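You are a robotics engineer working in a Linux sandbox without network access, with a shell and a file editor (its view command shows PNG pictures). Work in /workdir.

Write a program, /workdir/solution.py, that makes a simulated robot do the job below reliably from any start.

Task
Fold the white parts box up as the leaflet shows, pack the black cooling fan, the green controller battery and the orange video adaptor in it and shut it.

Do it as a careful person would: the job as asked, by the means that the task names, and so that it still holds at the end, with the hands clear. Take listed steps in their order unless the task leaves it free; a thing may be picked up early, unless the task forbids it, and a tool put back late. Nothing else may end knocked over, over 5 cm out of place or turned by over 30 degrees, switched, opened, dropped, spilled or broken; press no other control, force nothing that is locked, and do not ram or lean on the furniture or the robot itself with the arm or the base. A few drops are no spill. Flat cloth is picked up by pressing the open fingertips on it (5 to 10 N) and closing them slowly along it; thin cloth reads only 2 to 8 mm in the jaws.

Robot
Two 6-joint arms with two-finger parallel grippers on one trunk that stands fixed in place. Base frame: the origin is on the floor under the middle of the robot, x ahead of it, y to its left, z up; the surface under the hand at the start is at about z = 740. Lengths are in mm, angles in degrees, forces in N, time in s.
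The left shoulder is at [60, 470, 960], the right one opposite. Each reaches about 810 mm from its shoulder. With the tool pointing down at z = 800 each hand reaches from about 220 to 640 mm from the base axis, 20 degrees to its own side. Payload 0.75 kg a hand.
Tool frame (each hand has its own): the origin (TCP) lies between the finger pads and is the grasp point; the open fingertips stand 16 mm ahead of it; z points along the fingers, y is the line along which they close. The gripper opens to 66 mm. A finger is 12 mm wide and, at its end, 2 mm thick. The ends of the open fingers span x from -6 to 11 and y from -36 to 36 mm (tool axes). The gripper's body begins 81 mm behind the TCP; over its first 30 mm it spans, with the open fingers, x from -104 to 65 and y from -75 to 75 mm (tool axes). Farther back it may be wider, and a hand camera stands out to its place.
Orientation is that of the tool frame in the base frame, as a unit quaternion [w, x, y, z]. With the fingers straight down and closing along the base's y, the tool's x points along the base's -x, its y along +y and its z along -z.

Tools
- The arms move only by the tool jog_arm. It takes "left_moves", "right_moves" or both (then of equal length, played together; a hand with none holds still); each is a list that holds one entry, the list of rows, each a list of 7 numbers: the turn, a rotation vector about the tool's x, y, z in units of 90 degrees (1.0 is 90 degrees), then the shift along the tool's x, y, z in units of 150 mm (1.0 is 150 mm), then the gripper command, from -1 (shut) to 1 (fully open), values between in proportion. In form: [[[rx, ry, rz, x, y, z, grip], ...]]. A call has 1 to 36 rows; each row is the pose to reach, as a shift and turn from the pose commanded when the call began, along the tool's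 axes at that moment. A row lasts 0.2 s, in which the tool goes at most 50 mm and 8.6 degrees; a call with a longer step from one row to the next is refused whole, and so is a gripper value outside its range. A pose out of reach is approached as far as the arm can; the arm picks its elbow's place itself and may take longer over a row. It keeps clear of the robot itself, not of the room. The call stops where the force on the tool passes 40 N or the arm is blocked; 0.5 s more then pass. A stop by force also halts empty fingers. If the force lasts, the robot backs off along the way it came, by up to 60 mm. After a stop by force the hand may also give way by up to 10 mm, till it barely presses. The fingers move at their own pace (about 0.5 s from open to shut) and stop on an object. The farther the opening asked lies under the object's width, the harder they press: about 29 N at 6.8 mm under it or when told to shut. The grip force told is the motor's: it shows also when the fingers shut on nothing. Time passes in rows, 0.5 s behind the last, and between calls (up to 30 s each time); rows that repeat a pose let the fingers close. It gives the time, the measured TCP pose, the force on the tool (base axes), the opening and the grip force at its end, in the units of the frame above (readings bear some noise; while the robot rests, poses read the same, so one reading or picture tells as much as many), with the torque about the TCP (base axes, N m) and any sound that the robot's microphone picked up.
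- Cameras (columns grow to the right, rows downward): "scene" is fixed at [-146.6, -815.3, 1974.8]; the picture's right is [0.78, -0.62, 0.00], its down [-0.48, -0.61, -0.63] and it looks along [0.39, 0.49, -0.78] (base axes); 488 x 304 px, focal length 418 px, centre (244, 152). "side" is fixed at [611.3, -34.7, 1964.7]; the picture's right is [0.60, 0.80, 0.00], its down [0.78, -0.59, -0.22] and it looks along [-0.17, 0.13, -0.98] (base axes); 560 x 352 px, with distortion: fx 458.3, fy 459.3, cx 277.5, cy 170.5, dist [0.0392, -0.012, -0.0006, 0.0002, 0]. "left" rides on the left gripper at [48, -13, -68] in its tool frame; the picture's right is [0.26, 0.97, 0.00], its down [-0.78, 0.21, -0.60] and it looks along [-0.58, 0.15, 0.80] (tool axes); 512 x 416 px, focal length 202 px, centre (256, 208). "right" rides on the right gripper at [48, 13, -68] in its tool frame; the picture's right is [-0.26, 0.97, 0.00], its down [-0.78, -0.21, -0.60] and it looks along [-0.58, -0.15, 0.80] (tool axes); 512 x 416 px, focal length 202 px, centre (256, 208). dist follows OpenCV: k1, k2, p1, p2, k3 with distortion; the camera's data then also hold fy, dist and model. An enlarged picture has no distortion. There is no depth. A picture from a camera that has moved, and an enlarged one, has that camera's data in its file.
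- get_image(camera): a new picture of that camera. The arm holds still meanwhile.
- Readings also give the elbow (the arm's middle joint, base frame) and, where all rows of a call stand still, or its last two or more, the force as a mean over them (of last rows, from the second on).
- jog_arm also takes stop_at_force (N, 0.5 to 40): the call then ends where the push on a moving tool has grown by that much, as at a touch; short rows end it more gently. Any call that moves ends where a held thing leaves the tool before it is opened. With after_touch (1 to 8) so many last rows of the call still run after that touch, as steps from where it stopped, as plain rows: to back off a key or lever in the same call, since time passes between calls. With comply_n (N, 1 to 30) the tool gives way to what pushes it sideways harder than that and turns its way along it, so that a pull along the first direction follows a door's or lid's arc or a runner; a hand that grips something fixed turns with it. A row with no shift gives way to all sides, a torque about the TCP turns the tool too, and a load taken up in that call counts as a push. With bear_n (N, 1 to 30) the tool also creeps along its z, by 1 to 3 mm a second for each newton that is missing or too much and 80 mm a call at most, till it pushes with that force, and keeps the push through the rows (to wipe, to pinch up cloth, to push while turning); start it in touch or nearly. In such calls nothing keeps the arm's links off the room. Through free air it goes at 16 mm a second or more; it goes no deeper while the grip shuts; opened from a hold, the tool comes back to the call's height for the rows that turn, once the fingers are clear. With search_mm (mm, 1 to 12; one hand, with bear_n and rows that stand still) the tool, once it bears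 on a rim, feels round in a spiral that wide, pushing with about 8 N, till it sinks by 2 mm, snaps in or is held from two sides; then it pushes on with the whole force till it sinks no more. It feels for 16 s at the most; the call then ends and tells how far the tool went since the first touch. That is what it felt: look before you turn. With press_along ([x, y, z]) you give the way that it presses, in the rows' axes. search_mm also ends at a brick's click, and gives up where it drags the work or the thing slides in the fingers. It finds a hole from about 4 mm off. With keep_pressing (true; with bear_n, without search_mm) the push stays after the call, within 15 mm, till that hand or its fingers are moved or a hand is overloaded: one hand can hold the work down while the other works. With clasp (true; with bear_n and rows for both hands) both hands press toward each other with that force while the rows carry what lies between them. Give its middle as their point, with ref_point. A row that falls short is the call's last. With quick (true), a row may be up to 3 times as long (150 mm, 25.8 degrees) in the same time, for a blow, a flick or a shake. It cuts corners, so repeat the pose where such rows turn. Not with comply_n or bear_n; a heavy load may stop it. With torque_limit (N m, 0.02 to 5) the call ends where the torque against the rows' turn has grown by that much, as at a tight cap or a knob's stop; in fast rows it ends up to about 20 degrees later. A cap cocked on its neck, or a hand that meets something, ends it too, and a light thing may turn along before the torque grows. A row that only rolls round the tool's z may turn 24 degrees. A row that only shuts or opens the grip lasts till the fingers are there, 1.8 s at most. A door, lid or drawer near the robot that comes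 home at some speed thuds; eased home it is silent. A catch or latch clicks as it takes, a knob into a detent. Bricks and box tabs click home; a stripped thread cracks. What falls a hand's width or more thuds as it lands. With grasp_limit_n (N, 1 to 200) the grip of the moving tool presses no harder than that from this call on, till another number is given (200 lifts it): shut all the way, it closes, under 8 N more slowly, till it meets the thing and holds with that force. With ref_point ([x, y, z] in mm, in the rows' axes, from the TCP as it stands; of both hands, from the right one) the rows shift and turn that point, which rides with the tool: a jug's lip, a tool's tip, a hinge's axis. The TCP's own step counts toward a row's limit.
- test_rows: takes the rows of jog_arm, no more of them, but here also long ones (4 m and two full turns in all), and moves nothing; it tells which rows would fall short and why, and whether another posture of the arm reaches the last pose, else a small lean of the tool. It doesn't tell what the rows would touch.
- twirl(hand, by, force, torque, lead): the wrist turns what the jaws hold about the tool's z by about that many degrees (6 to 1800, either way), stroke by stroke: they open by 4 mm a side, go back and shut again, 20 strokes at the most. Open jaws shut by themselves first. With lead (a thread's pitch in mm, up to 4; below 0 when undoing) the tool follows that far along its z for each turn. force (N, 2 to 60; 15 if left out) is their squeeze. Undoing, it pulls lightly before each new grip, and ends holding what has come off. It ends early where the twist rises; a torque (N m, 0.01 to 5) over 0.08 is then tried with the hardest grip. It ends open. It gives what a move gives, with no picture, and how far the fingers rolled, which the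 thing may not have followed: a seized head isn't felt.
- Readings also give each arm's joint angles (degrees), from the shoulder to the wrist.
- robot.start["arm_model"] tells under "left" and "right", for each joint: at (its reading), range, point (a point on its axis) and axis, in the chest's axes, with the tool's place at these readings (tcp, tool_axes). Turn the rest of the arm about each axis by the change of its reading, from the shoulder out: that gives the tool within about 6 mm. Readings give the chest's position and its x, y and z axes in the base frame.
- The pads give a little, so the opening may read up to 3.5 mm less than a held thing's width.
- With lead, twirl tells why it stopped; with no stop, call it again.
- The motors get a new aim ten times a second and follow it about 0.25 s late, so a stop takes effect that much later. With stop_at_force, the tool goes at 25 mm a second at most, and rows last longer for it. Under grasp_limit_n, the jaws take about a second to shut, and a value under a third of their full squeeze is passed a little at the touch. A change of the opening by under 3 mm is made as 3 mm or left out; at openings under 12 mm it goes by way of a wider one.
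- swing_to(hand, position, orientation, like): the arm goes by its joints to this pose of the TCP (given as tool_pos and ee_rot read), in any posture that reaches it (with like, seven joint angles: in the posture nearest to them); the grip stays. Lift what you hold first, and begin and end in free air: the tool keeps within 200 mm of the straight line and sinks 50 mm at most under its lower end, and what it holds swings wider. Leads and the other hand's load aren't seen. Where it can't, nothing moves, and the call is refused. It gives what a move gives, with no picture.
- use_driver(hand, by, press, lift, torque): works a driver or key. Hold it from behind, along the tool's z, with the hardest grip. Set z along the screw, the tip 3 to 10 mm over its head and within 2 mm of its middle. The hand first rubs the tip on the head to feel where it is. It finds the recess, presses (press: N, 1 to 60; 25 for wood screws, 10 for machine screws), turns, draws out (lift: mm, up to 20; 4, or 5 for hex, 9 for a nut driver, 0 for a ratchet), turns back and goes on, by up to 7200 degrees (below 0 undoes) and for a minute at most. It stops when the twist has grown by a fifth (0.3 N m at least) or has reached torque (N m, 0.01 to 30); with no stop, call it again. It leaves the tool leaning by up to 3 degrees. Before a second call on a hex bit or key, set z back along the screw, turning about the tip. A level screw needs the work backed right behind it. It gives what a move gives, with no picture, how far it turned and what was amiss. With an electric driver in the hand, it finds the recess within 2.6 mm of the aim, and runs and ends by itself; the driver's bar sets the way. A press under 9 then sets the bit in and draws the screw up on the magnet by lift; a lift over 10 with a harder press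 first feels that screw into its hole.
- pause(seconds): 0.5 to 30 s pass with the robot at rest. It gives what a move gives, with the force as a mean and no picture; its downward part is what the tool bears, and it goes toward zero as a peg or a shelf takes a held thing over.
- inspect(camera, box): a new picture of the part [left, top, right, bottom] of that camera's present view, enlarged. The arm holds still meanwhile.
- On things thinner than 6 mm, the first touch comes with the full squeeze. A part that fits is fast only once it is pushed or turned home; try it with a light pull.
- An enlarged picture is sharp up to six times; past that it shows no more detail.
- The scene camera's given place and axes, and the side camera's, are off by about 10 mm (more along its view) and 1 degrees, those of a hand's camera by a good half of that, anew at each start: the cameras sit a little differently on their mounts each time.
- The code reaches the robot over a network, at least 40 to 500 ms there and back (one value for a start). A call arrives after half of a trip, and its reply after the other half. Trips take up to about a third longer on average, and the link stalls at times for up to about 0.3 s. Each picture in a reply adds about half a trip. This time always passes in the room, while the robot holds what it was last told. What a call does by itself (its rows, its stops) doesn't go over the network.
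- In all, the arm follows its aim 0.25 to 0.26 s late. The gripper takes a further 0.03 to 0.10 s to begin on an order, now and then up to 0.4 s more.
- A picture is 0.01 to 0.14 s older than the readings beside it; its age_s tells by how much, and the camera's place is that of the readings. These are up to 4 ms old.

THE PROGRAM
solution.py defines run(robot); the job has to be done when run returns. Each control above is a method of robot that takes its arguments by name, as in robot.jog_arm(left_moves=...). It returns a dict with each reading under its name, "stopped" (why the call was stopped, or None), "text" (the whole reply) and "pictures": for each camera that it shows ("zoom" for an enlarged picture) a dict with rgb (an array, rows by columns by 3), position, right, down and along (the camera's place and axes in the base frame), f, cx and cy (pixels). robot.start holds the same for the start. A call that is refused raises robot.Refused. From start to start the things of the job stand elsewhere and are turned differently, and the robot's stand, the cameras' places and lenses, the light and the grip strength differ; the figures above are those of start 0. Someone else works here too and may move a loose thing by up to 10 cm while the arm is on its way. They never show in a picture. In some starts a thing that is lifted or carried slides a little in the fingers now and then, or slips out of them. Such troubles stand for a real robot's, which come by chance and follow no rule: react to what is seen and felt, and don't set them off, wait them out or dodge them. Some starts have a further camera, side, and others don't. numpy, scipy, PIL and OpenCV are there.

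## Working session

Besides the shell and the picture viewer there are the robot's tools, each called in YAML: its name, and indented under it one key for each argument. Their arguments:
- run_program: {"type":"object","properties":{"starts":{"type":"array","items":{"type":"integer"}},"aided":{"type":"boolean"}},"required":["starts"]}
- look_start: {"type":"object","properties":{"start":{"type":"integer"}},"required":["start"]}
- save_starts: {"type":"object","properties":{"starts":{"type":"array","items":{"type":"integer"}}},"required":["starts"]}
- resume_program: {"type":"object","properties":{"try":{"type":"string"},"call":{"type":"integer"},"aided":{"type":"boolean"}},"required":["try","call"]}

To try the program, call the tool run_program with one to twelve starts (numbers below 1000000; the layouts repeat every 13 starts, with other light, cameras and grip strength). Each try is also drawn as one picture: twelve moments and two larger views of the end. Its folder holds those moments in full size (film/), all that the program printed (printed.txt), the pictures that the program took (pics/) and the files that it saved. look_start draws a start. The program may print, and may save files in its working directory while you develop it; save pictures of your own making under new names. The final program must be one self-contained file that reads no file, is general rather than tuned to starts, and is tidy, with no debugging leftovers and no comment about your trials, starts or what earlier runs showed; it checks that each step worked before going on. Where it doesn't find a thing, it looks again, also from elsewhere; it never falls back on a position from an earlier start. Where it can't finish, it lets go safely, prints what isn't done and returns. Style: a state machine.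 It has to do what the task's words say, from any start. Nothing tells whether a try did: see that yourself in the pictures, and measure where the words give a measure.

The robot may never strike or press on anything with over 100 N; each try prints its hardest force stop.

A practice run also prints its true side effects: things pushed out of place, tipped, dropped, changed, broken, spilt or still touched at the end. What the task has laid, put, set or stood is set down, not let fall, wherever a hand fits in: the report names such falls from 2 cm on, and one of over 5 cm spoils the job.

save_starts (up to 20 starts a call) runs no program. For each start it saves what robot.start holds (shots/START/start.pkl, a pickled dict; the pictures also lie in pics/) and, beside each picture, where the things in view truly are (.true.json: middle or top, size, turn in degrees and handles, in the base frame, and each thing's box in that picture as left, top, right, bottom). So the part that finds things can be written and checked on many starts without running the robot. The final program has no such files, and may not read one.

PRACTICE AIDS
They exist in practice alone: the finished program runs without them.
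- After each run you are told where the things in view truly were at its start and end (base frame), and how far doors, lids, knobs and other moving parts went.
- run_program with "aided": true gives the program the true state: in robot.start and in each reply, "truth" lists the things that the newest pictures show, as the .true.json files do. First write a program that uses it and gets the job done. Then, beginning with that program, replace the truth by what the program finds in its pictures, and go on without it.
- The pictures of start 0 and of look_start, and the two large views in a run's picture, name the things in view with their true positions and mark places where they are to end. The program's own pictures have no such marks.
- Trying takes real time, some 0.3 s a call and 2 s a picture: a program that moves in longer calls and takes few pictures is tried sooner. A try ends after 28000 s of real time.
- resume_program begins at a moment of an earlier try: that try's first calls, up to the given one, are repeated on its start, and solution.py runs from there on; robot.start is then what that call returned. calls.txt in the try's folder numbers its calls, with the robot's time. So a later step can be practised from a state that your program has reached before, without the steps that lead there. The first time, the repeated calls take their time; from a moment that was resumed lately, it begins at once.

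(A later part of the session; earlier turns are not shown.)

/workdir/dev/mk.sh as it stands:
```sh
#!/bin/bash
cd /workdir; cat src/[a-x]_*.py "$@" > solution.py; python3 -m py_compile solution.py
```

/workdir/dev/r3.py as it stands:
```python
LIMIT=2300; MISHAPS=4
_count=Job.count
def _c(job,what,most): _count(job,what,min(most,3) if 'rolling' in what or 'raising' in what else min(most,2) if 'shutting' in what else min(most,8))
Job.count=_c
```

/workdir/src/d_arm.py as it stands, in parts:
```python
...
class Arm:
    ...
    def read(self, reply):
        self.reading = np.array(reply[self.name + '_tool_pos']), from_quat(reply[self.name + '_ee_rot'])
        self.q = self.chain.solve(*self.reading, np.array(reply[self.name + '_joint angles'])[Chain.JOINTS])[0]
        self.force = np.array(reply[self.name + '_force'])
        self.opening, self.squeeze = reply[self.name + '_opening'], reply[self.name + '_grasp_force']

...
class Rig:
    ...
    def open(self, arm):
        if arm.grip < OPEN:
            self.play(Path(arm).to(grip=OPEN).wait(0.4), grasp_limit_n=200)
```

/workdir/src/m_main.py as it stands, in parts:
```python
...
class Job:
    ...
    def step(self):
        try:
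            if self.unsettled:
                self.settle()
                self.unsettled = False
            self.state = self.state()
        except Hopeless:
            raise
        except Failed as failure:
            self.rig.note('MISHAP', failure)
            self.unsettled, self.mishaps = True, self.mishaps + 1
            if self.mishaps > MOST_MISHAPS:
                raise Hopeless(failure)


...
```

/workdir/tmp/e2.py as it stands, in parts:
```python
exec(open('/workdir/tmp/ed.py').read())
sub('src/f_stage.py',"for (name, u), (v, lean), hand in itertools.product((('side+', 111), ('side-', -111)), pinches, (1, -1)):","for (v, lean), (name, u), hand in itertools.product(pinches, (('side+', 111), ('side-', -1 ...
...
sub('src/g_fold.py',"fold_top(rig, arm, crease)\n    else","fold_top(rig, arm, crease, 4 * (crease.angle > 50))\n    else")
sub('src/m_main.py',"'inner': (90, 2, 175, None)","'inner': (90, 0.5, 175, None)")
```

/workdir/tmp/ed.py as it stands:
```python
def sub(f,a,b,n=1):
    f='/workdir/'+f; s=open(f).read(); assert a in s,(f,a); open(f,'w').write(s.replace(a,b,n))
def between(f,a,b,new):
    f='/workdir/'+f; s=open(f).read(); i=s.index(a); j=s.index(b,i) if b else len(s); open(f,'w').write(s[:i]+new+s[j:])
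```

```bash
cd /workdir; cat src/a_geom.py | sed -n 40,160p; cat src/e_calib.py; sed -n 1,206p src/c_vision.py; sed -n 247,340p src/c_vision.py
```

```text
def rot(axis, angle):
    x, y, z = unit(axis)
    k = np.array([[0, -z, y], [z, 0, -x], [-y, x, 0]])
    return np.eye(3) + sin(angle) * k + (1 - cos(angle)) * (k @ k)


def rotvec(R):
    return np.degrees(Rotation.from_matrix(R).as_rotvec())


def from_rotvec(v):
    return Rotation.from_rotvec(np.radians(v)).as_matrix()


def from_quat(q):
    return Rotation.from_quat([q[1], q[2], q[3], q[0]]).as_matrix()


def to_quat(R):
    return np.roll(Rotation.from_matrix(R).as_quat(), 1).tolist()


def orthonormal(M):
    u, _, vt = np.linalg.svd(M)
    return u @ vt


def frame(z, y):
    """The axes of a tool whose fingers point along z and close along y."""
    z = unit(z)
    y = unit(y - z * np.dot(y, z))
    return np.column_stack([np.cross(y, z), y, z])


class Failed(Exception):
    """A step did not work."""


class Stopped(Failed):
    """The robot ended a move because it met too much force."""


class Unreachable(Failed):
    """The arm cannot get there; nothing has moved."""


class Hopeless(Failed):
    """A step has failed too often."""


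class Chain:
    """Kinematics of one arm, from the robot's own model of it."""
    JOINTS = [0, 1, 3, 4, 5, 6]

    def __init__(self, model, chest):
        self.zero = np.array(model['at'], float)[self.JOINTS]
        self.range = np.array(model['range'], float)[self.JOINTS]
        self.points = np.array(model['point'])[self.JOINTS] + chest
        self.axes = unit(np.array(model['axis'])[self.JOINTS])
        self.tcp = np.array(model['tcp']) + chest
        self.tool = orthonormal(np.array(model['tool_axes']).T)
        self.offsets, self.upright = np.zeros(6), self.links(np.zeros(6))

    def corrected(self, error):
        """The arm as it truly is. error: joint offsets, shift and turn of the base, shift and turn of the tool."""
        new, turn, shoulder = copy.copy(self), from_rotvec(error[9:12]), self.points[1]
        new.zero, new.offsets = self.zero - error[:6], error[:6]
        new.points = (self.points - shoulder) @ turn.T + shoulder + error[6:9]
        new.axes = self.axes @ turn.T
        new.tcp = turn @ (self.tcp + self.tool @ error[12:15] - shoulder) + shoulder + error[6:9]
        new.tool = turn @ self.tool @ from_rotvec(error[15:18])
        return new

    def links(self, q):
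        """The tool's pose, and the place and axis of each joint."""
        R, t, points, axes = np.eye(3), np.zeros(3), [], []
        for point, axis, angle in zip(self.points, self.axes, q - self.zero):
            points.append(R @ point + t)
            axes.append(R @ axis)
            turn = rot(axis, angle)
            t, R = t + R @ (point - turn @ point), R @ turn
        return R @ self.tcp + t, R @ self.tool, np.array(points), np.array(axes)

    def pose(self, q):
        return self.links(q)[:2]

    def solve(self, p, R, q):
        """The joint angles near q for a pose, and by how much they miss it."""
        q = np.array(q, float)
        for _ in range(40):
            here, axes_here, points, axes = self.links(q)
            miss = np.r_[p - here, 3 * rotvec(R @ axes_here.T)]
            if np.abs(miss).max() < 0.01:
                break
            J = np.vstack([np.radians(np.cross(axes, here - points).T), 3 * axes.T])
            step = np.linalg.solve(J.T @ J + 1e-3 * np.eye(6), J.T @ miss)
            q += step * min(1, 15 / np.abs(step).max())
        return q, np.abs(miss).max()

    def estimate(self, p, R, longest=np.inf):
        """Nearly the joint angles for each of many poses, with the elbow up (nan where the wrist would be too far
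        from the shoulder)."""
        tcp, tool, joints, axes = self.upright
        upper = joints[2] - joints[1]
        a, b = np.linalg.norm(upper), np.linalg.norm(joints[4] - joints[2])
        wrist = p - np.linalg.norm(tcp - joints[4]) * R[..., 2] - joints[1]
        span = np.linalg.norm(wrist, axis=-1)
        heading, lean = np.arctan2(wrist[..., 1], wrist[..., 0]), np.arccos(wrist[..., 2] / span)
        shoulder = lean - np.arccos(np.clip((a * a + span ** 2 - b * b) / (2 * a * span), -1, 1))
        shoulder -= np.arctan2(upper[0], upper[2])
        forearm = lean + np.arccos(np.clip((b * b + span ** 2 - a * a) / (2 * b * span), -1, 1))
        turn = Rotation.from_euler('ZY', np.c_[heading.ravel(), forearm.ravel()]).as_matrix()
        M = (turn.transpose(0, 2, 1) @ R.reshape(-1, 3, 3) @ tool.T).reshape(R.shape)
        q = np.stack([heading, shoulder, forearm - shoulder, np.arctan2(M[..., 1, 2], M[..., 0, 2]),
                      np.arccos(np.clip(M[..., 2, 2], -1, 1)), np.arctan2(M[..., 2, 1], -M[..., 2, 0])], -1)
        q = wrap(np.degrees(q) * np.sign(axes.sum(1)) - self.offsets)
        return np.where(span[..., None] < min(a + b, longest), q, np.nan)

    def margin(self, q):
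        return np.nan_to_num(np.minimum(q - self.range[:, 0], self.range[:, 1] - q).min(-1), nan=-90)


# ---------------------------------------------------------------- calibration on the flat blank

ERROR_SPREAD = np.r_[np.full(6, 4.0), np.full(3, 6.0), np.full(3, 0.7), np.full(3, 1.5), np.full(3, 0.4)]
VIEWS_PER_ARM = 10


def overviews(rig):
    """Pictures that may show the blank: from the fixed camera, also with the arms elsewhere, and from the hands."""
    yield View(rig.picture('scene'))
    for arm, y in ((rig.right, 50), (rig.left, 230)):
        rig.park(rig.other(arm))
        yield View(rig.picture('scene'))
        yield from visit(rig, arm, viewpoints(rig, arm, vec(440, y, TABLE), 340, 430, 30), 3)


def find_blank(rig):
    """About where the flat blank lies."""
    for view in overviews(rig):
        box = search_box(view, search_box(view, Box(440, 120, 0), 360, 180, 15)[0], 15, 6, 4)[0]
        count, share, _ = fit_camera(view, box, (5, 3, 2, 2))
        if count > 220 and share > 0.75:
            return box
    raise Failed('the flat box does not show')


def calibrate_mount(rig, arm):
    """Learns the camera's place on the hand; tells whether the fingers showed clearly enough for it."""
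    shots = []
    for grip in (OPEN / 2, OPEN):
        rig.play(Path(arm).to(grip=grip).wait(0.6))
        shots.append((rig.picture(arm.name), arm.opening))
    place, axes, share = fit_mount(shots, *arm.mount)
    if share > 0.75:
        arm.mount = place, axes
    return share > 0.75


def survey_postures(rig, arm):
    """Postures, as unlike each other as may be, from which the hand's camera sees much of the blank."""
    points, found = rig.box.edges(rig.box.at(0, 0, 1000))[0], []
    for q in viewpoints(rig, arm, rig.box.at(0, 65), 190, 380, 150, 45, 240):
        view, (tool, axes) = arm.foreseen(q), arm.true.pose(q)
        backdrop = view.ray_to(view.project(finger_outline(OPEN)[0] @ axes.T + tool), TABLE)
        found.append((np.mean(view.sample(view.usable, view.project(points), 0)) - view.axes[2, 2] / 2,
                      np.mean((backdrop[:, 0] > 260) & (backdrop[:, 1] < TABLE_END)), q))
    found = sorted(found, key=lambda entry: -entry[0])[:max(40, len(found) // 3)]
    chosen = [max(found, key=lambda entry: entry[0] + entry[1])[2]] if found else []
    while len(chosen) < min(len(found), VIEWS_PER_ARM + 4):
        chosen.append(max((q for *_, q in found), key=lambda q: min(apart(q, other) for other in chosen)))
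    return chosen


def sight_blank(view, box, roughly):
    """The camera's pose in the blank's axes and its weight in the fit, or None if the blank is not recognised."""
    fits = []
    for guess in search_box(view, box, *((110, 14, 10, 4) if roughly else (30, 4, 6, 2))):
        trial = copy.copy(view)
        trial.place, trial.axes = box.at(*guess.local(view.place)), box.axes @ guess.axes.T @ view.axes
        fits.append((*fit_camera(trial, box, (12, 12, 9, 7, 5, 3, 2, 2)), trial))
    count, share, information, view = max(fits, key=lambda fit: fit[0])
    if count < 120 or share < 0.75:
        return None
    turn = np.kron(np.eye(2), box.axes)
    spread = np.linalg.inv(turn.T @ information @ turn + 1e-6 * np.eye(6)) + np.diag(vec(.3, .3, .3, .08, .08, .08) ** 2)
    return box.local(view.place), box.axes.T @ view.axes, np.linalg.cholesky(np.linalg.inv(spread)).T


def fit_arms(rig, rough):
    """Finds both arms' errors and the blank's place from all sightings; gives each sighting's misfit."""
    def misfits(x):
        box, rows = Box(*x[:3]), []
        for arm, error in zip(rig.arms, x[3:].reshape(2, -1)):
            chain = arm.chain.corrected(error)
            for q, place, axes, weight in arm.sightings:
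                here, axes_here = arm.camera(q, chain)
                rows.append(weight @ np.r_[box.local(here) - place, rotvec(box.axes.T @ axes_here @ axes.T)])
        return np.array(rows)

    expected = np.r_[rough.middle[:2], rough.yaw, np.zeros(36)]
    spread = np.r_[30, 30, 2, ERROR_SPREAD, ERROR_SPREAD]

    def residuals(x):
        rows = misfits(x)
        return np.r_[(rows / (1 + (rows ** 2).mean(1, keepdims=True) / 9) ** 0.25).ravel(), (x - expected) / spread]

    start = np.r_[rig.box.middle[:2], rig.box.yaw, rig.left.error, rig.right.error]
    x = least_squares(residuals, start, x_scale=spread, method='lm', max_nfev=240, ftol=1e-3).x
    rig.box = Box(*x[:3])
    for arm, error in zip(rig.arms, x[3:].reshape(2, -1)):
        arm.error, arm.true = error, arm.chain.corrected(error)
    return np.sqrt((misfits(x) ** 2).mean(1))


def calibrate(rig):
    """Learns where the hands truly are, by looking at the flat blank from many sides."""
    for arm in rig.arms:
        arm.sightings, arm.error, arm.true = [], np.zeros(18), arm.chain
    rig.box = rough = find_blank(rig)
    for arm in reversed(rig.arms):
        rig.park(rig.other(arm))
        mounted = False
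        for q in survey_postures(rig, arm):
            rig.travel(arm, q)
            mounted = mounted or calibrate_mount(rig, arm)
            sighting = sight_blank(rig.view(arm), rig.box, len(arm.sightings) < 4)
            if sighting:
                arm.sightings.append((arm.q, *sighting))
                if len(arm.sightings) in (1, 2, 4, 6):
                    fit_arms(rig, rough)
            if len(arm.sightings) == VIEWS_PER_ARM:
                break
        if len(arm.sightings) < 6 or not mounted:
            raise Failed(f'the {arm.name} camera has too few views of the box')
    misfit, place = fit_arms(rig, rough), rig.box.place
    rig.far_limit = max(rig.far_limit, rig.box.spheres()[:, 0].max() + 12)
    rig.note('misfit', misfit, rig.left.error, rig.right.error)
    rig.park(rig.left)
    survey(rig, rig.right)
    if np.percentile(misfit, 80) > 2.5 or np.abs(rig.box.place - place).max() > 5:
        raise Failed('the views of the box do not agree')


# ---------------------------------------------------------------- vision

class View:
    """A picture, with the place and the axes (right, down, along) of its camera."""

    def __init__(self, picture, place=None, axes=None):
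        self.rgb, self.focal = picture['rgb'], picture['f']
        self.centre = vec(picture['cx'], picture['cy']) - 0.5
        told = np.column_stack([picture['right'], picture['down'], picture['along']])
        self.place = np.array(picture['position'], float) if place is None else place
        self.axes = orthonormal(told) if axes is None else axes
        grey = cv2.GaussianBlur(self.rgb.astype(np.float32).mean(2), (0, 0), 0.7)
        self.grey = grey / np.percentile(grey, 88)
        dark = cv2.morphologyEx(np.uint8(self.grey < 0.38), cv2.MORPH_OPEN, np.ones((7, 7), np.uint8))
        patches = cv2.connectedComponents(dark)[1]
        bulky = np.isin(patches, patches[cv2.erode(dark, np.ones((19, 19), np.uint8), borderValue=0) > 0])
        self.usable = cv2.erode(np.uint8(~bulky), np.ones((7, 7), np.uint8), borderValue=0)
        self.slope = np.dstack([cv2.Sobel(self.grey, cv2.CV_32F, *d, scale=1 / 8) for d in ((1, 0), (0, 1))])
        self.slope *= self.usable[..., None] / (np.linalg.norm(self.slope, axis=2, keepdims=True) + 0.03)

    def project(self, points):
        seen = (points - self.place) @ self.axes
        return seen[..., :2] / np.maximum(seen[..., 2:], 1.0) * self.focal + self.centre

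    def ray_to(self, pixels, height):
        """Where the rays through these pixels reach that height."""
        rays = np.concatenate([(pixels - self.centre) / self.focal, np.ones_like(pixels[..., :1])], -1) @ self.axes.T
        return self.place + rays * (height - self.place[2]) / np.minimum(rays[..., 2:], -1e-3)

    def sample(self, image, pixels, order=1):
        return map_coordinates(image, [pixels[..., 1], pixels[..., 0]], order=order)

    def normals(self, points, tangents, darker):
        """The edges' pixels, and their normals in the picture, toward the darker side."""
        pixels = self.project(points)
        normals = unit(self.project(points + tangents * 0.3) - pixels + 1e-9)[:, ::-1] * (1, -1)
        side = ((self.project(points + darker * 0.3) - pixels) * normals).sum(1)
        return pixels, normals * np.where(side < 0, -1, 1)[:, None]

    def steps(self, pixels, normals, certain, reach, masked=True, least=0.02):
        """How far along its normal the picture's edge lies from each pixel (nan if there is none)."""
        offsets = np.arange(-reach - 0.75, reach + 0.76, 0.25)
        line = pixels[:, None] + normals[:, None] * offsets[:, None]
        grey = self.sample(self.grey, line)
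        drop = grey[:, :-4] - grey[:, 4:]
        drop = np.where(certain[:, None], drop, np.abs(drop))
        if masked:
            drop *= self.sample(self.usable, line[:, 2:-2], 0)
        before, here, after = drop[:, :-2], drop[:, 1:-1], drop[:, 2:]
        peaks = (here >= before) & (here > after) & (here > least)
        score = peaks * np.minimum(here, 4 * least) * np.exp(-(offsets[3:-3] / reach) ** 2)
        best = score.argmax(1)
        return np.where(score.max(1) > 0, offsets[3:-3][best], np.nan)

    def leverage(self, points, normals):
        """By how many pixels along its normal each point moves for a millimetre in the room."""
        seen = (points - self.place) @ self.axes
        depth = np.maximum(seen[:, 2:], 1.0)
        return np.c_[normals, -(normals * seen[:, :2] / depth).sum(1)] * self.focal / depth @ self.axes.T

    def move(self, shift, turn):
        self.place, self.axes = self.place + shift, from_rotvec(turn) @ self.axes


def twist_columns(points, leverage, pivot):
    """Pixels moved for a shift (mm) and for a turn about the pivot (degrees)."""
    return np.c_[leverage, np.radians(np.cross(points - pivot, leverage))]


def robust_step(J, offsets, reach, prior, moved):
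    """One Gauss-Newton step that ignores stray edges and keeps the total near zero by the prior's information."""
    found = ~np.isnan(offsets)
    J, offsets, step = J[found], offsets[found], np.zeros(len(moved))
    noise = max(0.7, reach / 3)
    for _ in range(4):
        weight = 1 / (noise ** 2 + (offsets - J @ step) ** 2) ** 2 * noise ** 2
        information = J.T @ (J * weight[:, None])
        step = np.linalg.solve(information + prior, J.T @ (weight * offsets) - prior @ moved)
    return step, information


class EdgeMap:
    """The edges of a view, blurred to about that many millimetres, for scoring guesses. Edges at the known points
    count for nothing, and a guess loses the toll wherever it expects an edge."""

    def __init__(self, view, box, blur, known=(), toll=0.0):
        self.view, free = view, view.usable.copy()
        scale = view.focal / np.linalg.norm(box.middle - view.place)
        for pixel in np.clip(view.project(np.reshape(known, (-1, 3))), -99, 9999).round().astype(int).tolist():
            cv2.circle(free, pixel, 3, 0, -1)
        x, y = np.moveaxis(view.slope, 2, 0)
        layers = np.dstack([x, y, x * x - y * y, 2 * x * y, np.full_like(x, -toll)]) * free[..., None]
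        self.layers = np.pad(cv2.GaussianBlur(layers, (0, 0), max(0.8, 0.6 * blur * scale)), ((1, 1), (1, 1), (0, 0)))

    def score(self, box, names, shifts=np.zeros((1, 3)), every=1):
        """How well these panels of the box fit the picture, for each of the shifts."""
        view = self.view
        points, tangents, darker, certain, _ = (column[::every] for column in box.edges(view.place, names))
        (x, y), pixels = view.normals(points, tangents, darker)[1].T, view.project(points + shifts[:, None])
        length = np.minimum(np.linalg.norm(view.project(points + tangents) - view.project(points), axis=1), 1)
        pattern = [-x * certain, -y * certain, (x * x - y * y) * ~certain, 2 * x * y * ~certain, np.ones_like(x)]
        column, row = np.moveaxis(np.clip(pixels + 1.5, 0, vec(*self.layers.shape[1::-1]) - 1).astype(int), 2, 0)
        return np.einsum('spk,kp->s', self.layers[row, column], pattern * length)


def search_box(view, box, shift, turn, step, count=1, names=PANELS):
    """The best places for the box within that shift and turn of where it is thought to be."""
    edges, steps, turns = EdgeMap(view, box, step), np.arange(-(shift // step), shift // step + 1) * step, step / 3
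    shifts, found = np.stack(np.meshgrid(steps, steps, [0.0]), -1).reshape(-1, 3), []
    for yaw in box.yaw + np.arange(-(turn // turns), turn // turns + 1) * turns:
        score = edges.score(box.placed(*box.middle[:2], yaw), names, shifts, 1 + int(step // 4))
        found.append((score.max(), *(box.middle + shifts[score.argmax()])[:2], yaw))
    return [box.placed(*place) for _, *place in sorted(found, reverse=True)[:count]]


def search_angle(view, box, name, doubts):
    """Sets a crease to the angle within its limits which fits the picture best. The front wall carries the inner one,
    so these two are sought together; so are the inner wall's two creases."""
    (R, t), (points, _, cut) = box.frames()[name], SAMPLES[name]
    others = box.edges(view.place, [other for other in PANELS if other not in CARRIED[name]])[0]
    edges = EdgeMap(view, box, 1.5, np.r_[others, points[~cut] @ R.T + t], 0.15)
    choices = {name: np.arange(doubts[name][0], doubts[name][1] + 1, 2.0)}
    if name == 'front' and 'inner' in doubts:
        choices = {'front': choices['front'][::2], 'inner': np.arange(doubts['inner'][0], doubts['inner'][1] + 1, 4.0)}
    elif name == 'inner' and doubts['inner'][1] > 80 and box.angle['front'] < 10:
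        choices = {'top': (5.0, 22.0, 39.0, 56.0, 73.0), 'inner': choices['inner'][::2]}

    def score(angles):
        for crease, angle in zip(choices, angles):
            box.fold(crease, angle)
        return edges.score(box, CARRIED[name])[0]

    score(max(itertools.product(*choices.values()), key=score))


def loose_panels(doubts):
    return [name for name in CREASES if any(name in CARRIED['top' if other == 'inner' else other] for other in doubts)]


def facing(view, box, points, owners, doubts):
    """For the points on panels that are in doubt, how squarely these face the camera; 1 for the others. Seen edge on,
    a panel looks much like its crease."""
    squareness, frames = np.ones(len(points)), box.frames()
    for name in loose_panels(doubts):
        squareness[owners == name] = np.abs(unit(view.place - points[owners == name]) @ frames[name][0][:, 2])
    return squareness


def box_prior(box, doubts, shift):
    """The information held beforehand on the box's shift, its turn and its creases."""
    loose = [*doubts, *['top'] * ('inner' in doubts)]
    creases = [8.0 if name in loose else 3.0 if max(map(box.angle.get, ancestry(name))) > 8 else 1.0 for name in CREASES]
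    return np.diag(1 / np.r_[shift, shift, 0.8, 0.2, 0.2, shift / 3, creases] ** 2)


def box_columns(box, points, leverage, owners):
    """Pixels moved for a shift of the box, for a turn, and for folding at each crease."""
    return np.c_[twist_columns(points, leverage, box.middle), (box.turning(points, owners) * leverage).sum(2).T]


class Fit:
    """A box, moved and folded till it fits the picture, and how well it does."""

    def __init__(self, view, box, doubts):
        view, prior = copy.copy(view), box_prior(box, doubts, 4.0)
        moved = np.zeros(len(prior))
        for reach in (5, 4, 3, 2, 2):
            points, leverage, offsets, owners = measure_edges(view, box, reach)
            step = robust_step(box_columns(box, points, leverage, owners), offsets, reach, prior, moved)[0]
            moved += step
            box.middle[:2], box.yaw = box.middle[:2] + step[:2], box.yaw + step[5]
            for name, change in zip(CREASES, step[6:]):
                box.angle[name] += change
            tilt = -vec(*step[3:5], 0)
            view.move(np.cross(np.radians(tilt), view.place - box.middle) - Z * step[2], tilt)
        telling = facing(view, box, points, owners, doubts) > 0.2
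        self.box, self.fitting, self.owners = box, np.abs(offsets[telling]) < 1.0, owners[telling]
        self.count = self.fitting.sum()
        self.share, self.score = self.count / max(telling.sum(), 1), 3 * self.count - telling.sum()

    def shows(self, name):
        """Whether the picture bears out the angle of that crease."""
        fitting = self.fitting[np.isin(self.owners, CARRIED[name])]
        return fitting.sum() >= max(20, 0.62 * len(fitting))


def best_fit(fits):
    return max(fits, key=lambda fit: fit.score)


def fit_box(view, box, doubts, shift, turn):
    """The box as the view shows it, within that shift and turn of where it is thought to be. doubts: the range of
    angles for each crease that has been worked on."""
    steady, fits = [name for name in PANELS if name not in loose_panels(doubts)], []
    for names in [PANELS] + [steady] * bool(doubts):
        for guess in search_box(view, box, shift, turn, 4 if shift < 50 else 8, 2 if shift < 50 else 4, names):
            guess = search_box(view, guess, min(shift, 5), min(turn, 1.5), 1.5, 1, names)[0]
            if doubts and names is PANELS:
                fits.append(Fit(view, guess.placed(*guess.place), doubts))
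            for name in [*doubts, *(name for name in doubts if len(doubts) > 1 and name != 'front')]:
                search_angle(view, guess, name, doubts)
            fits.append(Fit(view, guess, doubts))
    return best_fit(fits)




def fit_camera(view, box, reaches):
    """Moves the view's camera till the box fits its picture. Gives the number of edge points that fit,
    their share, and the information that they hold."""
    prior, moved = np.diag(1 / vec(40, 40, 40, 8, 8, 8) ** 2), np.zeros(6)
    for reach in reaches:
        points, leverage, offsets, _ = measure_edges(view, box, reach)
        step, information = robust_step(-twist_columns(points, leverage, view.place), offsets, reach, prior, moved)
        view.move(step[:3], step[3:])
        moved += step
    fitting = np.sum(np.abs(offsets) < 0.8)
    return fitting, fitting / max(len(offsets), 1), information


def finger_outline(opening):
    """The outline of the fingertips as the hand's camera sees it, in the tool's axes."""
    rows = []
    for side in (-1, 1):
        inside = vec(0, side * (opening / 2 + 2), 6)
        for start, way, lengths in (((7.0, 0.3, 16), (0.213, 0.414, -1), np.arange(2, 30, 1.5)),
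                                    ((-3.2, 0, 16), (-0.324, 0.081, -1), np.arange(2, 30, 1.5)),
                                    ((-3.2, 0, 16), (1, 0, 0), np.linspace(1.5, 8.7, 6))):
            for length in lengths:
                point = (np.add(start, np.multiply(way, length)) + Y * opening / 2) * (1, side, 1)
                rows.append([*point, *np.multiply(way, (1, side, 1)), *(inside - point)])
    return np.hsplit(np.array(rows), 3)


def fit_mount(shots, place, axes):
    """Where a hand's camera sits on the tool, from pictures of the fingers, and the share of their outline that
    fits. shots: (picture, opening)."""
    prior, fits = np.diag(1 / vec(9, 6, 9, 0.4, 0.4, 0.4) ** 2), []
    for depth in (0, -12, 12):
        views = [(View(picture, place + depth * axes[:, 2], axes), finger_outline(w)) for picture, w in shots]
        moved = np.r_[depth * axes[:, 2], 0, 0, 0]
        for reach in (16, 16, 12, 8, 5, 3, 2, 2):
            rows, offsets = [], []
            for view, (points, tangents, darker) in views:
                pixels, normals = view.normals(points, tangents, darker)
                offsets.append(view.steps(pixels, normals, np.ones(len(points), bool), reach, False, 0.1))
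                rows.append(-twist_columns(points, view.leverage(points, normals), view.place))
            step = robust_step(np.vstack(rows), np.concatenate(offsets), reach, prior, moved)[0]
            moved += step
            for view, _ in views:
                view.move(step[:3], step[3:])
        fits.append((view.place, view.axes, np.mean(np.abs(np.concatenate(offsets)) < 0.8)))
    return max(fits, key=lambda fit: fit[2])



def colour_masks(view, name):
    """Where the picture has the thing's colour, by a strict measure and by looser ones."""
    colours = cv2.GaussianBlur(view.rgb.astype(np.float32), (0, 0), 0.6) + 4
    red, green, blue = np.moveaxis(colours / np.median(colours[view.usable > 0], axis=0), 2, 0)
    if name == 'battery':
        return [(green > level * red) & (green > 1.04 * blue) for level in (1.5, 1.28, 1.15)]
    if name == 'adaptor':
        return [(red > level * blue) & (red > 1.3 * green) for level in (2.2, 1.7)]
    return [np.maximum(np.maximum(red, green), blue) < level for level in (0.4, 0.5, 0.6, 0.7)]


def fit_item(view, name, outline, floor):
    """The thing whose shape comes nearest to that outline in the picture, and by how many pixels it misses. Blur
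    makes the outline a little wider or narrower all round."""
    def misfit(place):
        beyond = (view.project(Item(name, *place, floor).corners()) @ ways).max(0) - (outline @ ways).max(0) - 0.5
        return beyond - 0.7 * beyond.mean()

    ways = np.c_[cos(np.arange(0, 360, 10)), sin(np.arange(0, 360, 10))].T
    (x, y), _, yaw = cv2.minAreaRect(np.float32(view.ray_to(outline, TABLE + floor + HEIGHT / 2)[:, :2]))
    fit = min((least_squares(misfit, (x, y, yaw + turn), method='lm', max_nfev=40) for turn in (0, 90)), key=lambda fit: fit.cost)
    return Item(name, *fit.x, floor), np.sqrt(np.mean(fit.fun ** 2))


def find_item(view, name, box):
    """The thing where the picture shows it whole, or None."""
    (length, width, *_), fits = THINGS[name], []
    for mask in colour_masks(view, name):
        mask = cv2.morphologyEx(np.uint8(mask), cv2.MORPH_CLOSE, np.ones((3, 3), np.uint8))
        for contour in cv2.findContours(mask, cv2.RETR_EXTERNAL, cv2.CHAIN_APPROX_NONE)[0]:
            outline = contour[:, 0].astype(float)
            footprint = view.ray_to(outline, TABLE + HEIGHT / 2)
            short, long = sorted(cv2.minAreaRect(np.float32(footprint[:, :2]))[1])
            solid = cv2.contourArea(contour) > max(150, 0.8 * cv2.contourArea(cv2.convexHull(contour)))
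            if solid and 0.85 * width < short and 0.85 * length < long < length + 36:
                floor = CARD * Item(name, *footprint.mean(0)[:2], 0).inside(box)
                item, miss = fit_item(view, name, outline, floor)
                hub, ring = (view.sample(view.grey, view.project(item.middle + Z * HEIGHT + radius * np.r_[[X, Y, -X, -Y]]))
                             for radius in (6, 17))
                if name != 'fan' or np.median(hub) > 1.6 * np.median(ring):
                    fits.append((miss / (0.5 + 1.2 * view.focal / np.linalg.norm(item.middle - view.place)), item))
    miss, item = min(fits, key=lambda fit: fit[0], default=(1, None))
    return item if miss < 1 else None
```

```bash
cd /workdir; grep -l CRASH runs/10[0-9]_*/log.txt; cat > tmp/e3.py <<'EOF'
exec(open('/workdir/tmp/ed.py').read())
sub('src/m_main.py',"        except Failed as failure:\n","        except (Failed, ValueError) as failure:     # a picture that fits nothing can leave the sums without a solution\n")
EOF
python3 tmp/e3.py; cp -r src old/src_104; dev/mk.sh dev/r3.py
```

```text
(no output)
```

run_program:
  starts: [25,28,31,33,34,35,36,37,39,40,42,43]
  aided: true

```text
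start 25: the program ran to its end; ended at 1651 s after 577 calls; force stops 0; side effects: none; picture: runs/104_start25/film.png
truly, at the start (base frame, mm): white parts box middle [437.0, 334.0, 741.0], turned 157.0 degrees; black cooling fan middle [386.0, -158.0, 748.0], turned 108.0 degrees; white parts box inside top [437.0, 333.0, 743.0], turned 157.0 degrees; green controller battery middle [338.0, -29.0, 748.0], turned -59.0 degrees; orange video adaptor middle [622.0, -200.0, 748.0], turned -114.0 degrees; white parts box back wall middle [398.0, 243.0, 741.0], turned to -0.0 degrees (shut 90.0, open 0.0); white parts box lid middle [361.0, 157.0, 741.0], turned to 0.0 degrees (shut 90.0, open 0.0); white parts box right back ear middle [298.0, 287.0, 741.0], turned to 0.0 degrees (shut 90.0, open 0.0); white parts box right lid wing middle [269.0, 193.0, 741.0], turned to 0.0 degrees (shut 90.0, open 0.0); white parts box left back ear middle [499.0, 201.0, 741.0], turned to 0.0 degrees (shut 90.0, open 0.0); white parts box right side middle [337.0, 377.0, 741.0], turned to 0.0 degrees (shut 90.0, open 0.0); white parts box left lid wing middle [451.0, 115.0, 741.0], turned to 0.0 degrees (shut 90.0, open 0.0); white parts box lid flap middle [326.0, 75.0, 741.0], turned to 0.0 degrees (shut 90.0, open 0.0); white parts box left side middle [538.0, 291.0, 741.0], turned to 0.0 degrees (shut 90.0, open 0.0); white parts box front wall middle [477.0, 426.0, 741.0], turned to -0.0 degrees (shut 90.0, open 0.0); white parts box right front ear middle [377.0, 471.0, 741.0], turned to -0.0 degrees (shut 90.0, open 0.0)
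truly, at the end (base frame, mm): white parts box middle [365.0, -19.0, 741.0], turned -1.0 degrees; black cooling fan middle [355.0, -45.0, 751.0], turned 90.0 degrees; white parts box inside top [365.0, -17.0, 743.0], turned -1.0 degrees; green controller battery middle [337.0, 11.0, 751.0], turned -91.0 degrees; orange video adaptor middle [397.0, 9.0, 751.0], turned -91.0 degrees; red test plug middle [445.0, -312.0, 745.0], turned 90.0 degrees; green test plug middle [415.0, -288.0, 745.0], turned 90.0 degrees; yellow test plug middle [475.0, -304.0, 745.0], turned 90.0 degrees; white test plug middle [505.0, -296.0, 745.0], turned 90.0 degrees; black test plug middle [535.0, -288.0, 745.0], turned 90.0 degrees; blue test plug middle [565.0, -312.0, 745.0], turned 90.0 degrees
truly, parts that move: white parts box back wall turns from 90 (shut) to 0 (open) degrees: -0 at the start, -0.6 to 90.6 on the way, 87.3 at the end; white parts box lid turns from 90 (shut) to 0 (open) degrees: 0 at the start, -1 to 94.4 on the way, 94.4 at the end; white parts box right back ear turns from 90 (shut) to 0 (open) degrees: 0 at the start, -27.8 to 146.3 on the way, 89.6 at the end; white parts box right lid wing turns from 90 (shut) to 0 (open) degrees: 0 at the start, 0 to 153.1 on the way, 88.4 at the end; white parts box left back ear turns from 90 (shut) to 0 (open) degrees: 0 at the start, -27.4 to 147.7 on the way, 89.5 at the end; white parts box right side turns from 90 (shut) to 0 (open) degrees: 0 at the start, 0 to 147.5 on the way, 89.4 at the end; white parts box left lid wing turns from 90 (shut) to 0 (open) degrees: 0 at the start, 0 to 156.4 on the way, 89.2 at the end; white parts box lid flap turns from 90 (shut) to 0 (open) degrees: 0 at the start, 0 to 109.7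 on the way, 85.2 at the end

start 28: the program ran to its end; ended at 2039 s after 739 calls; force stops 1, the hardest at 40 N; side effects: none; picture: runs/104_start28/film.png
truly, at the start (base frame, mm): white parts box middle [539.0, 210.0, 741.0], turned 177.0 degrees; black cooling fan middle [321.0, 30.0, 748.0], turned 1.0 degrees; white parts box inside top [539.0, 208.0, 743.0], turned 177.0 degrees; green controller battery middle [417.0, -127.0, 748.0], turned 180.0 degrees; orange video adaptor middle [530.0, -217.0, 748.0], turned 173.0 degrees; white parts box right side middle [430.0, 215.0, 741.0], turned to 0.0 degrees (shut 90.0, open 0.0); white parts box right back ear middle [425.0, 116.0, 741.0], turned to 0.0 degrees (shut 90.0, open 0.0); white parts box right front ear middle [435.0, 316.0, 741.0], turned to -0.0 degrees (shut 90.0, open 0.0); white parts box right lid wing middle [431.0, 18.0, 741.0], turned to 0.0 degrees (shut 90.0, open 0.0); white parts box back wall middle [534.0, 110.0, 741.0], turned to -0.0 degrees (shut 90.0, open 0.0); white parts box front wall middle [543.0, 309.0, 741.0], turned to -0.0 degrees (shut 90.0, open 0.0); white parts box lid middle [530.0, 16.0, 741.0], turned to 0.0 degrees (shut 90.0, open 0.0); white parts box wall top middle [545.0, 335.0, 741.0], turned to -0.0 degrees (shut 90.0, open 0.0); white parts box inner wall middle [546.0, 360.0, 741.0], turned to 0.0 degrees (shut 90.0, open 0.0); white parts box left side middle [648.0, 204.0, 741.0], turned to 0.0 degrees (shut 90.0, open 0.0); white parts box left back ear middle [643.0, 106.0, 741.0], turned to 0.0 degrees (shut 90.0, open 0.0)
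truly, at the end (base frame, mm): white parts box middle [327.0, -12.0, 741.0], turned 0.0 degrees; black cooling fan middle [317.0, -40.0, 751.0], turned -1.0 degrees; white parts box inside top [327.0, -10.0, 743.0], turned 0.0 degrees; green controller battery middle [295.0, 18.0, 751.0], turned 89.0 degrees; orange video adaptor middle [357.0, 14.0, 751.0], turned -91.0 degrees; red test plug middle [445.0, -362.0, 745.0], turned 90.0 degrees; green test plug middle [415.0, -338.0, 745.0], turned 90.0 degrees; yellow test plug middle [475.0, -354.0, 745.0], turned 90.0 degrees; white test plug middle [505.0, -346.0, 745.0], turned 90.0 degrees; black test plug middle [535.0, -338.0, 745.0], turned 90.0 degrees; blue test plug middle [565.0, -362.0, 745.0], turned 90.0 degrees; orange test plug middle [595.0, -354.0, 745.0], turned 90.0 degrees
truly, parts that move: white parts box right side turns from 90 (shut) to 0 (open) degrees: 0 at the start, 0 to 143.7 on the way, 89.5 at the end; white parts box right back ear turns from 90 (shut) to 0 (open) degrees: 0 at the start, -16.5 to 146.2 on the way, 89.6 at the end; white parts box right front ear turns from 90 (shut) to 0 (open) degrees: -0 at the start, -16.2 to 129.4 on the way, 89.6 at the end; white parts box right lid wing turns from 90 (shut) to 0 (open) degrees: 0 at the start, 0 to 155.9 on the way, 88.4 at the end; white parts box back wall turns from 90 (shut) to 0 (open) degrees: -0 at the start, -0.5 to 90.6 on the way, 87.3 at the end; white parts box front wall turns from 90 (shut) to 0 (open) degrees: -0 at the start, -0.3 to 91.7 on the way, 89.4 at the end; white parts box lid turns from 90 (shut) to 0 (open) degrees: 0 at the start, -0.9 to 94.7 on the way, 94.7 at the end; white parts box wall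 top turns from 90 (shut) to 0 (open) degrees: -0 at the start, -0.6 to 102.8 on the way, 81.2 at the end

start 31: the program ran to its end; ended at 1696 s after 650 calls; force stops 0; side effects: none; picture: runs/104_start31/film.png
truly, at the start (base frame, mm): white parts box middle [320.0, 124.0, 741.0], turned -9.0 degrees; black cooling fan middle [499.0, -278.0, 748.0], turned 163.0 degrees; white parts box inside top [321.0, 126.0, 743.0], turned -9.0 degrees; green controller battery middle [363.0, -153.0, 748.0], turned 65.0 degrees; orange video adaptor middle [566.0, -124.0, 748.0], turned -4.0 degrees; white parts box front wall middle [306.0, 26.0, 741.0], turned to -0.0 degrees (shut 90.0, open 0.0); white parts box right side middle [428.0, 108.0, 741.0], turned to 0.0 degrees (shut 90.0, open 0.0); white parts box back wall middle [335.0, 223.0, 741.0], turned to -0.0 degrees (shut 90.0, open 0.0); white parts box wall top middle [302.0, 1.0, 741.0], turned to -0.0 degrees (shut 90.0, open 0.0); white parts box left side middle [212.0, 141.0, 741.0], turned to 0.0 degrees (shut 90.0, open 0.0); white parts box right front ear middle [413.0, 8.0, 741.0], turned to -0.0 degrees (shut 90.0, open 0.0); white parts box inner wall middle [298.0, -24.0, 741.0], turned to 0.0 degrees (shut 90.0, open 0.0); white parts box right back ear middle [443.0, 206.0, 741.0], turned to 0.0 degrees (shut 90.0, open 0.0); white parts box left front ear middle [197.0, 40.0, 741.0], turned to -0.0 degrees (shut 90.0, open 0.0); white parts box left back ear middle [227.0, 238.0, 741.0], turned to 0.0 degrees (shut 90.0, open 0.0); white parts box lid middle [349.0, 316.0, 741.0], turned to 0.0 degrees (shut 90.0, open 0.0)
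truly, at the end (base frame, mm): white parts box middle [346.0, 6.0, 741.0], turned 4.0 degrees; black cooling fan middle [338.0, -24.0, 751.0], turned -176.0 degrees; white parts box inside top [346.0, 8.0, 743.0], turned 4.0 degrees; green controller battery middle [312.0, 34.0, 751.0], turned 94.0 degrees; orange video adaptor middle [374.0, 40.0, 751.0], turned 94.0 degrees; green test plug middle [415.0, -388.0, 745.0], turned 90.0 degrees; red test plug middle [445.0, -412.0, 745.0], turned 90.0 degrees; yellow test plug middle [475.0, -404.0, 745.0], turned 90.0 degrees; white test plug middle [505.0, -396.0, 745.0], turned 90.0 degrees; black test plug middle [535.0, -388.0, 745.0], turned 90.0 degrees; blue test plug middle [565.0, -412.0, 745.0], turned 90.0 degrees; orange test plug middle [595.0, -404.0, 745.0], turned 90.0 degrees
truly, parts that move: white parts box front wall turns from 90 (shut) to 0 (open) degrees: -0 at the start, -0.3 to 98.3 on the way, 89.4 at the end; white parts box right side turns from 90 (shut) to 0 (open) degrees: 0 at the start, 0 to 146.3 on the way, 89.5 at the end; white parts box back wall turns from 90 (shut) to 0 (open) degrees: -0 at the start, -0.5 to 90.6 on the way, 87.3 at the end; white parts box wall top turns from 90 (shut) to 0 (open) degrees: -0 at the start, -0.2 to 101.8 on the way, 81.7 at the end; white parts box left side turns from 90 (shut) to 0 (open) degrees: 0 at the start, 0 to 142.1 on the way, 89.5 at the end; white parts box right front ear turns from 90 (shut) to 0 (open) degrees: -0 at the start, -26.5 to 143.8 on the way, 89.6 at the end; white parts box inner wall turns from 90 (shut) to 0 (open) degrees: 0 at the start, 0 to 107.2 on the way, 97.3 at the end; white parts box right back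 ear turns from 90 (shut) to 0 (open) degrees: 0 at the start, -26.8 to 144.8 on the way, 89.6 at the end

start 33: the program ran to its end; ended at 1816 s after 623 calls; force stops 0; side effects: none; picture: runs/104_start33/film.png
truly, at the start (base frame, mm): white parts box middle [442.0, 172.0, 741.0], turned -20.0 degrees; black cooling fan middle [515.0, -194.0, 748.0], turned -61.0 degrees; white parts box inside top [442.0, 173.0, 743.0], turned -20.0 degrees; green controller battery middle [436.0, -111.0, 748.0], turned 60.0 degrees; orange video adaptor middle [602.0, -275.0, 748.0], turned 136.0 degrees; white parts box left front ear middle [304.0, 114.0, 741.0], turned to -0.0 degrees (shut 90.0, open 0.0); white parts box inner wall middle [390.0, 30.0, 741.0], turned to 0.0 degrees (shut 90.0, open 0.0); white parts box wall top middle [399.0, 54.0, 741.0], turned to 0.0 degrees (shut 90.0, open 0.0); white parts box front wall middle [408.0, 79.0, 741.0], turned to -0.0 degrees (shut 90.0, open 0.0); white parts box left side middle [339.0, 209.0, 741.0], turned to 0.0 degrees (shut 90.0, open 0.0); green test plug middle [415.0, -388.0, 745.0], turned 90.0 degrees; red test plug middle [445.0, -412.0, 745.0], turned 90.0 degrees; yellow test plug middle [475.0, -404.0, 745.0], turned 90.0 degrees; white test plug middle [505.0, -396.0, 745.0], turned 90.0 degrees; white parts box right front ear middle [509.0, 39.0, 741.0], turned to -0.0 degrees (shut 90.0, open 0.0); black test plug middle [535.0, -388.0, 745.0], turned 90.0 degrees
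truly, at the end (base frame, mm): white parts box middle [342.0, 0.0, 741.0], turned 4.0 degrees; black cooling fan middle [337.0, -28.0, 751.0], turned 4.0 degrees; white parts box inside top [342.0, 1.0, 743.0], turned 4.0 degrees; green controller battery middle [309.0, 34.0, 751.0], turned 94.0 degrees; orange video adaptor middle [369.0, 27.0, 751.0], turned -86.0 degrees; green test plug middle [415.0, -388.0, 745.0], turned 90.0 degrees; red test plug middle [445.0, -412.0, 745.0], turned 90.0 degrees; yellow test plug middle [475.0, -404.0, 745.0], turned 90.0 degrees; white test plug middle [505.0, -396.0, 745.0], turned 90.0 degrees; black test plug middle [535.0, -388.0, 745.0], turned 90.0 degrees; blue test plug middle [565.0, -412.0, 745.0], turned 90.0 degrees; orange test plug middle [595.0, -404.0, 745.0], turned 90.0 degrees
truly, parts that move: white parts box left front ear turns from 90 (shut) to 0 (open) degrees: -0 at the start, -16.8 to 129.5 on the way, 89.6 at the end; white parts box inner wall turns from 90 (shut) to 0 (open) degrees: 0 at the start, 0 to 109.7 on the way, 98.2 at the end; white parts box wall top turns from 90 (shut) to 0 (open) degrees: 0 at the start, -0.7 to 115 on the way, 80.8 at the end; white parts box front wall turns from 90 (shut) to 0 (open) degrees: -0 at the start, -0.3 to 92 on the way, 89.4 at the end; white parts box left side turns from 90 (shut) to 0 (open) degrees: 0 at the start, 0 to 144 on the way, 89.4 at the end; white parts box right front ear turns from 90 (shut) to 0 (open) degrees: -0 at the start, -27.9 to 141.2 on the way, 89.6 at the end; white parts box left lid wing turns from 90 (shut) to 0 (open) degrees: 0 at the start, 0 to 148 on the way, 87.6 at the end; white parts box left back ear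 turns from 90 (shut) to 0 (open) degrees: 0 at the start, -17.2 to 144.4 on the way, 89.9 at the end

start 34: the program ran to its end; ended at 1695 s after 606 calls; force stops 0; side effects: none; picture: runs/104_start34/film.png
truly, at the start (base frame, mm): white parts box middle [325.0, 141.0, 741.0], turned -12.0 degrees; black cooling fan middle [436.0, -206.0, 748.0], turned -54.0 degrees; white parts box inside top [326.0, 142.0, 743.0], turned -12.0 degrees; green controller battery middle [543.0, -187.0, 748.0], turned 55.0 degrees; orange video adaptor middle [508.0, -40.0, 748.0], turned 64.0 degrees; green test plug middle [415.0, -338.0, 745.0], turned 90.0 degrees; red test plug middle [445.0, -362.0, 745.0], turned 90.0 degrees; yellow test plug middle [475.0, -354.0, 745.0], turned 90.0 degrees; white parts box inner wall middle [295.0, -7.0, 741.0], turned to 0.0 degrees (shut 90.0, open 0.0); white test plug middle [505.0, -346.0, 745.0], turned 90.0 degrees; white parts box right front ear middle [412.0, 19.0, 741.0], turned to -0.0 degrees (shut 90.0, open 0.0); black test plug middle [535.0, -338.0, 745.0], turned 90.0 degrees; white parts box wall top middle [300.0, 18.0, 741.0], turned to -0.0 degrees (shut 90.0, open 0.0); white parts box front wall middle [306.0, 44.0, 741.0], turned to -0.0 degrees (shut 90.0, open 0.0); blue test plug middle [565.0, -362.0, 745.0], turned 90.0 degrees; white parts box left side middle [218.0, 163.0, 741.0], turned to 0.0 degrees (shut 90.0, open 0.0)
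truly, at the end (base frame, mm): white parts box middle [356.0, -18.0, 741.0], turned 0.0 degrees; black cooling fan middle [348.0, -45.0, 751.0], turned 0.0 degrees; white parts box inside top [356.0, -16.0, 743.0], turned 0.0 degrees; green controller battery middle [324.0, 17.0, 751.0], turned 90.0 degrees; orange video adaptor middle [383.0, 16.0, 751.0], turned 90.0 degrees; red test plug middle [445.0, -362.0, 745.0], turned 90.0 degrees; green test plug middle [415.0, -338.0, 745.0], turned 90.0 degrees; yellow test plug middle [475.0, -354.0, 745.0], turned 90.0 degrees; black test plug middle [535.0, -338.0, 745.0], turned 90.0 degrees; blue test plug middle [565.0, -362.0, 745.0], turned 90.0 degrees; orange test plug middle [595.0, -354.0, 745.0], turned 90.0 degrees
truly, parts that move: white parts box inner wall turns from 90 (shut) to 0 (open) degrees: 0 at the start, 0 to 109.7 on the way, 97.1 at the end; white parts box right front ear turns from 90 (shut) to 0 (open) degrees: -0 at the start, -33.2 to 143.8 on the way, 89.6 at the end; white parts box wall top turns from 90 (shut) to 0 (open) degrees: -0 at the start, -0.6 to 112.4 on the way, 81.9 at the end; white parts box front wall turns from 90 (shut) to 0 (open) degrees: -0 at the start, -0.3 to 99.2 on the way, 89.4 at the end; white parts box left side turns from 90 (shut) to 0 (open) degrees: 0 at the start, 0 to 142.1 on the way, 89.4 at the end; white parts box left front ear turns from 90 (shut) to 0 (open) degrees: -0 at the start, -12.2 to 140.9 on the way, 89.6 at the end; white parts box lid flap turns from 90 (shut) to 0 (open) degrees: 0 at the start, 0 to 105.9 on the way, 85.2 at the end; white parts box left lid wing turns from 90 (shut) to 0 (open) degrees: 0 at the start, 0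 to 151.4 on the way, 89.3 at the end

start 35: the program ran to its end; ended at 1777 s after 649 calls; force stops 1, the hardest at 40 N; side effects: none; picture: runs/104_start35/film.png
truly, at the start (base frame, mm): white parts box middle [515.0, 177.0, 741.0], turned 166.0 degrees; black cooling fan middle [688.0, -179.0, 748.0], turned -96.0 degrees; white parts box inside top [515.0, 176.0, 743.0], turned 166.0 degrees; green controller battery middle [473.0, -189.0, 748.0], turned 159.0 degrees; orange video adaptor middle [593.0, -196.0, 748.0], turned 52.0 degrees; white parts box right back ear middle [386.0, 107.0, 741.0], turned to 0.0 degrees (shut 90.0, open 0.0); white parts box right lid wing middle [372.0, 10.0, 741.0], turned to 0.0 degrees (shut 90.0, open 0.0); white parts box right side middle [409.0, 203.0, 741.0], turned to 0.0 degrees (shut 90.0, open 0.0); white parts box back wall middle [492.0, 81.0, 741.0], turned to -0.0 degrees (shut 90.0, open 0.0); white parts box lid middle [469.0, -10.0, 741.0], turned to 0.0 degrees (shut 90.0, open 0.0); white parts box right front ear middle [434.0, 302.0, 741.0], turned to -0.0 degrees (shut 90.0, open 0.0); white parts box lid flap middle [448.0, -97.0, 741.0], turned to 0.0 degrees (shut 90.0, open 0.0); white parts box front wall middle [539.0, 274.0, 741.0], turned to -0.0 degrees (shut 90.0, open 0.0); white parts box left back ear middle [598.0, 56.0, 741.0], turned to 0.0 degrees (shut 90.0, open 0.0); white parts box left lid wing middle [565.0, -37.0, 741.0], turned to 0.0 degrees (shut 90.0, open 0.0); white parts box wall top middle [545.0, 299.0, 741.0], turned to -0.0 degrees (shut 90.0, open 0.0)
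truly, at the end (base frame, mm): white parts box middle [355.0, -152.0, 741.0], turned 6.0 degrees; black cooling fan middle [354.0, -186.0, 751.0], turned -83.0 degrees; white parts box inside top [355.0, -150.0, 743.0], turned 6.0 degrees; green controller battery middle [325.0, -127.0, 751.0], turned 95.0 degrees; orange video adaptor middle [387.0, -115.0, 751.0], turned 96.0 degrees; green test plug middle [465.0, -388.0, 745.0], turned 90.0 degrees; red test plug middle [495.0, -412.0, 745.0], turned 90.0 degrees; yellow test plug middle [525.0, -404.0, 745.0], turned 90.0 degrees; white parts box wall top middle [363.0, -225.0, 787.0], turned to 80.5 degrees (shut 90.0, open 0.0); white test plug middle [555.0, -396.0, 745.0], turned 90.0 degrees; white parts box left front ear middle [305.0, -231.0, 765.0], turned to 89.6 degrees (shut 90.0, open 0.0); white parts box front wall middle [363.0, -228.0, 764.0], turned to 89.4 degrees (shut 90.0, open 0.0); white parts box inner wall middle [363.0, -221.0, 765.0], turned to 98.5 degrees (shut 90.0, open 0.0); black test plug middle [585.0, -388.0, 745.0], turned 90.0 degrees; white parts box right front ear middle [421.0, -218.0, 765.0], turned to 89.6 degrees (shut 90.0, open 0.0); blue test plug middle [615.0, -412.0, 745.0], turned 90.0 degrees
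truly, parts that move: white parts box right back ear turns from 90 (shut) to 0 (open) degrees: 0 at the start, -6.7 to 139.6 on the way, 86.1 at the end; white parts box right lid wing turns from 90 (shut) to 0 (open) degrees: 0 at the start, 0 to 153.2 on the way, 88.2 at the end; white parts box right side turns from 90 (shut) to 0 (open) degrees: 0 at the start, 0 to 139.1 on the way, 88.9 at the end; white parts box back wall turns from 90 (shut) to 0 (open) degrees: -0 at the start, -0.4 to 90.7 on the way, 52 at the end; white parts box lid turns from 90 (shut) to 0 (open) degrees: 0 at the start, -0.1 to 87.3 on the way, 51.8 at the end; white parts box right front ear turns from 90 (shut) to 0 (open) degrees: -0 at the start, -6.5 to 143.2 on the way, 89.6 at the end; white parts box lid flap turns from 90 (shut) to 0 (open) degrees: 0 at the start, 0 to 145.8 on the way, 76.4 at the end; white parts box front wall turns from 90 (shut) to 0 (open) degrees: -0 at the start, -0.3 to 93.1 on the way, 89.4 at the end
Not done: stopped while shutting the lid: shutting the lid did not work in 2 tries

start 36: the program ran to its end; ended at 1901 s after 720 calls; force stops 0; side effects: none; picture: runs/104_start36/film.png
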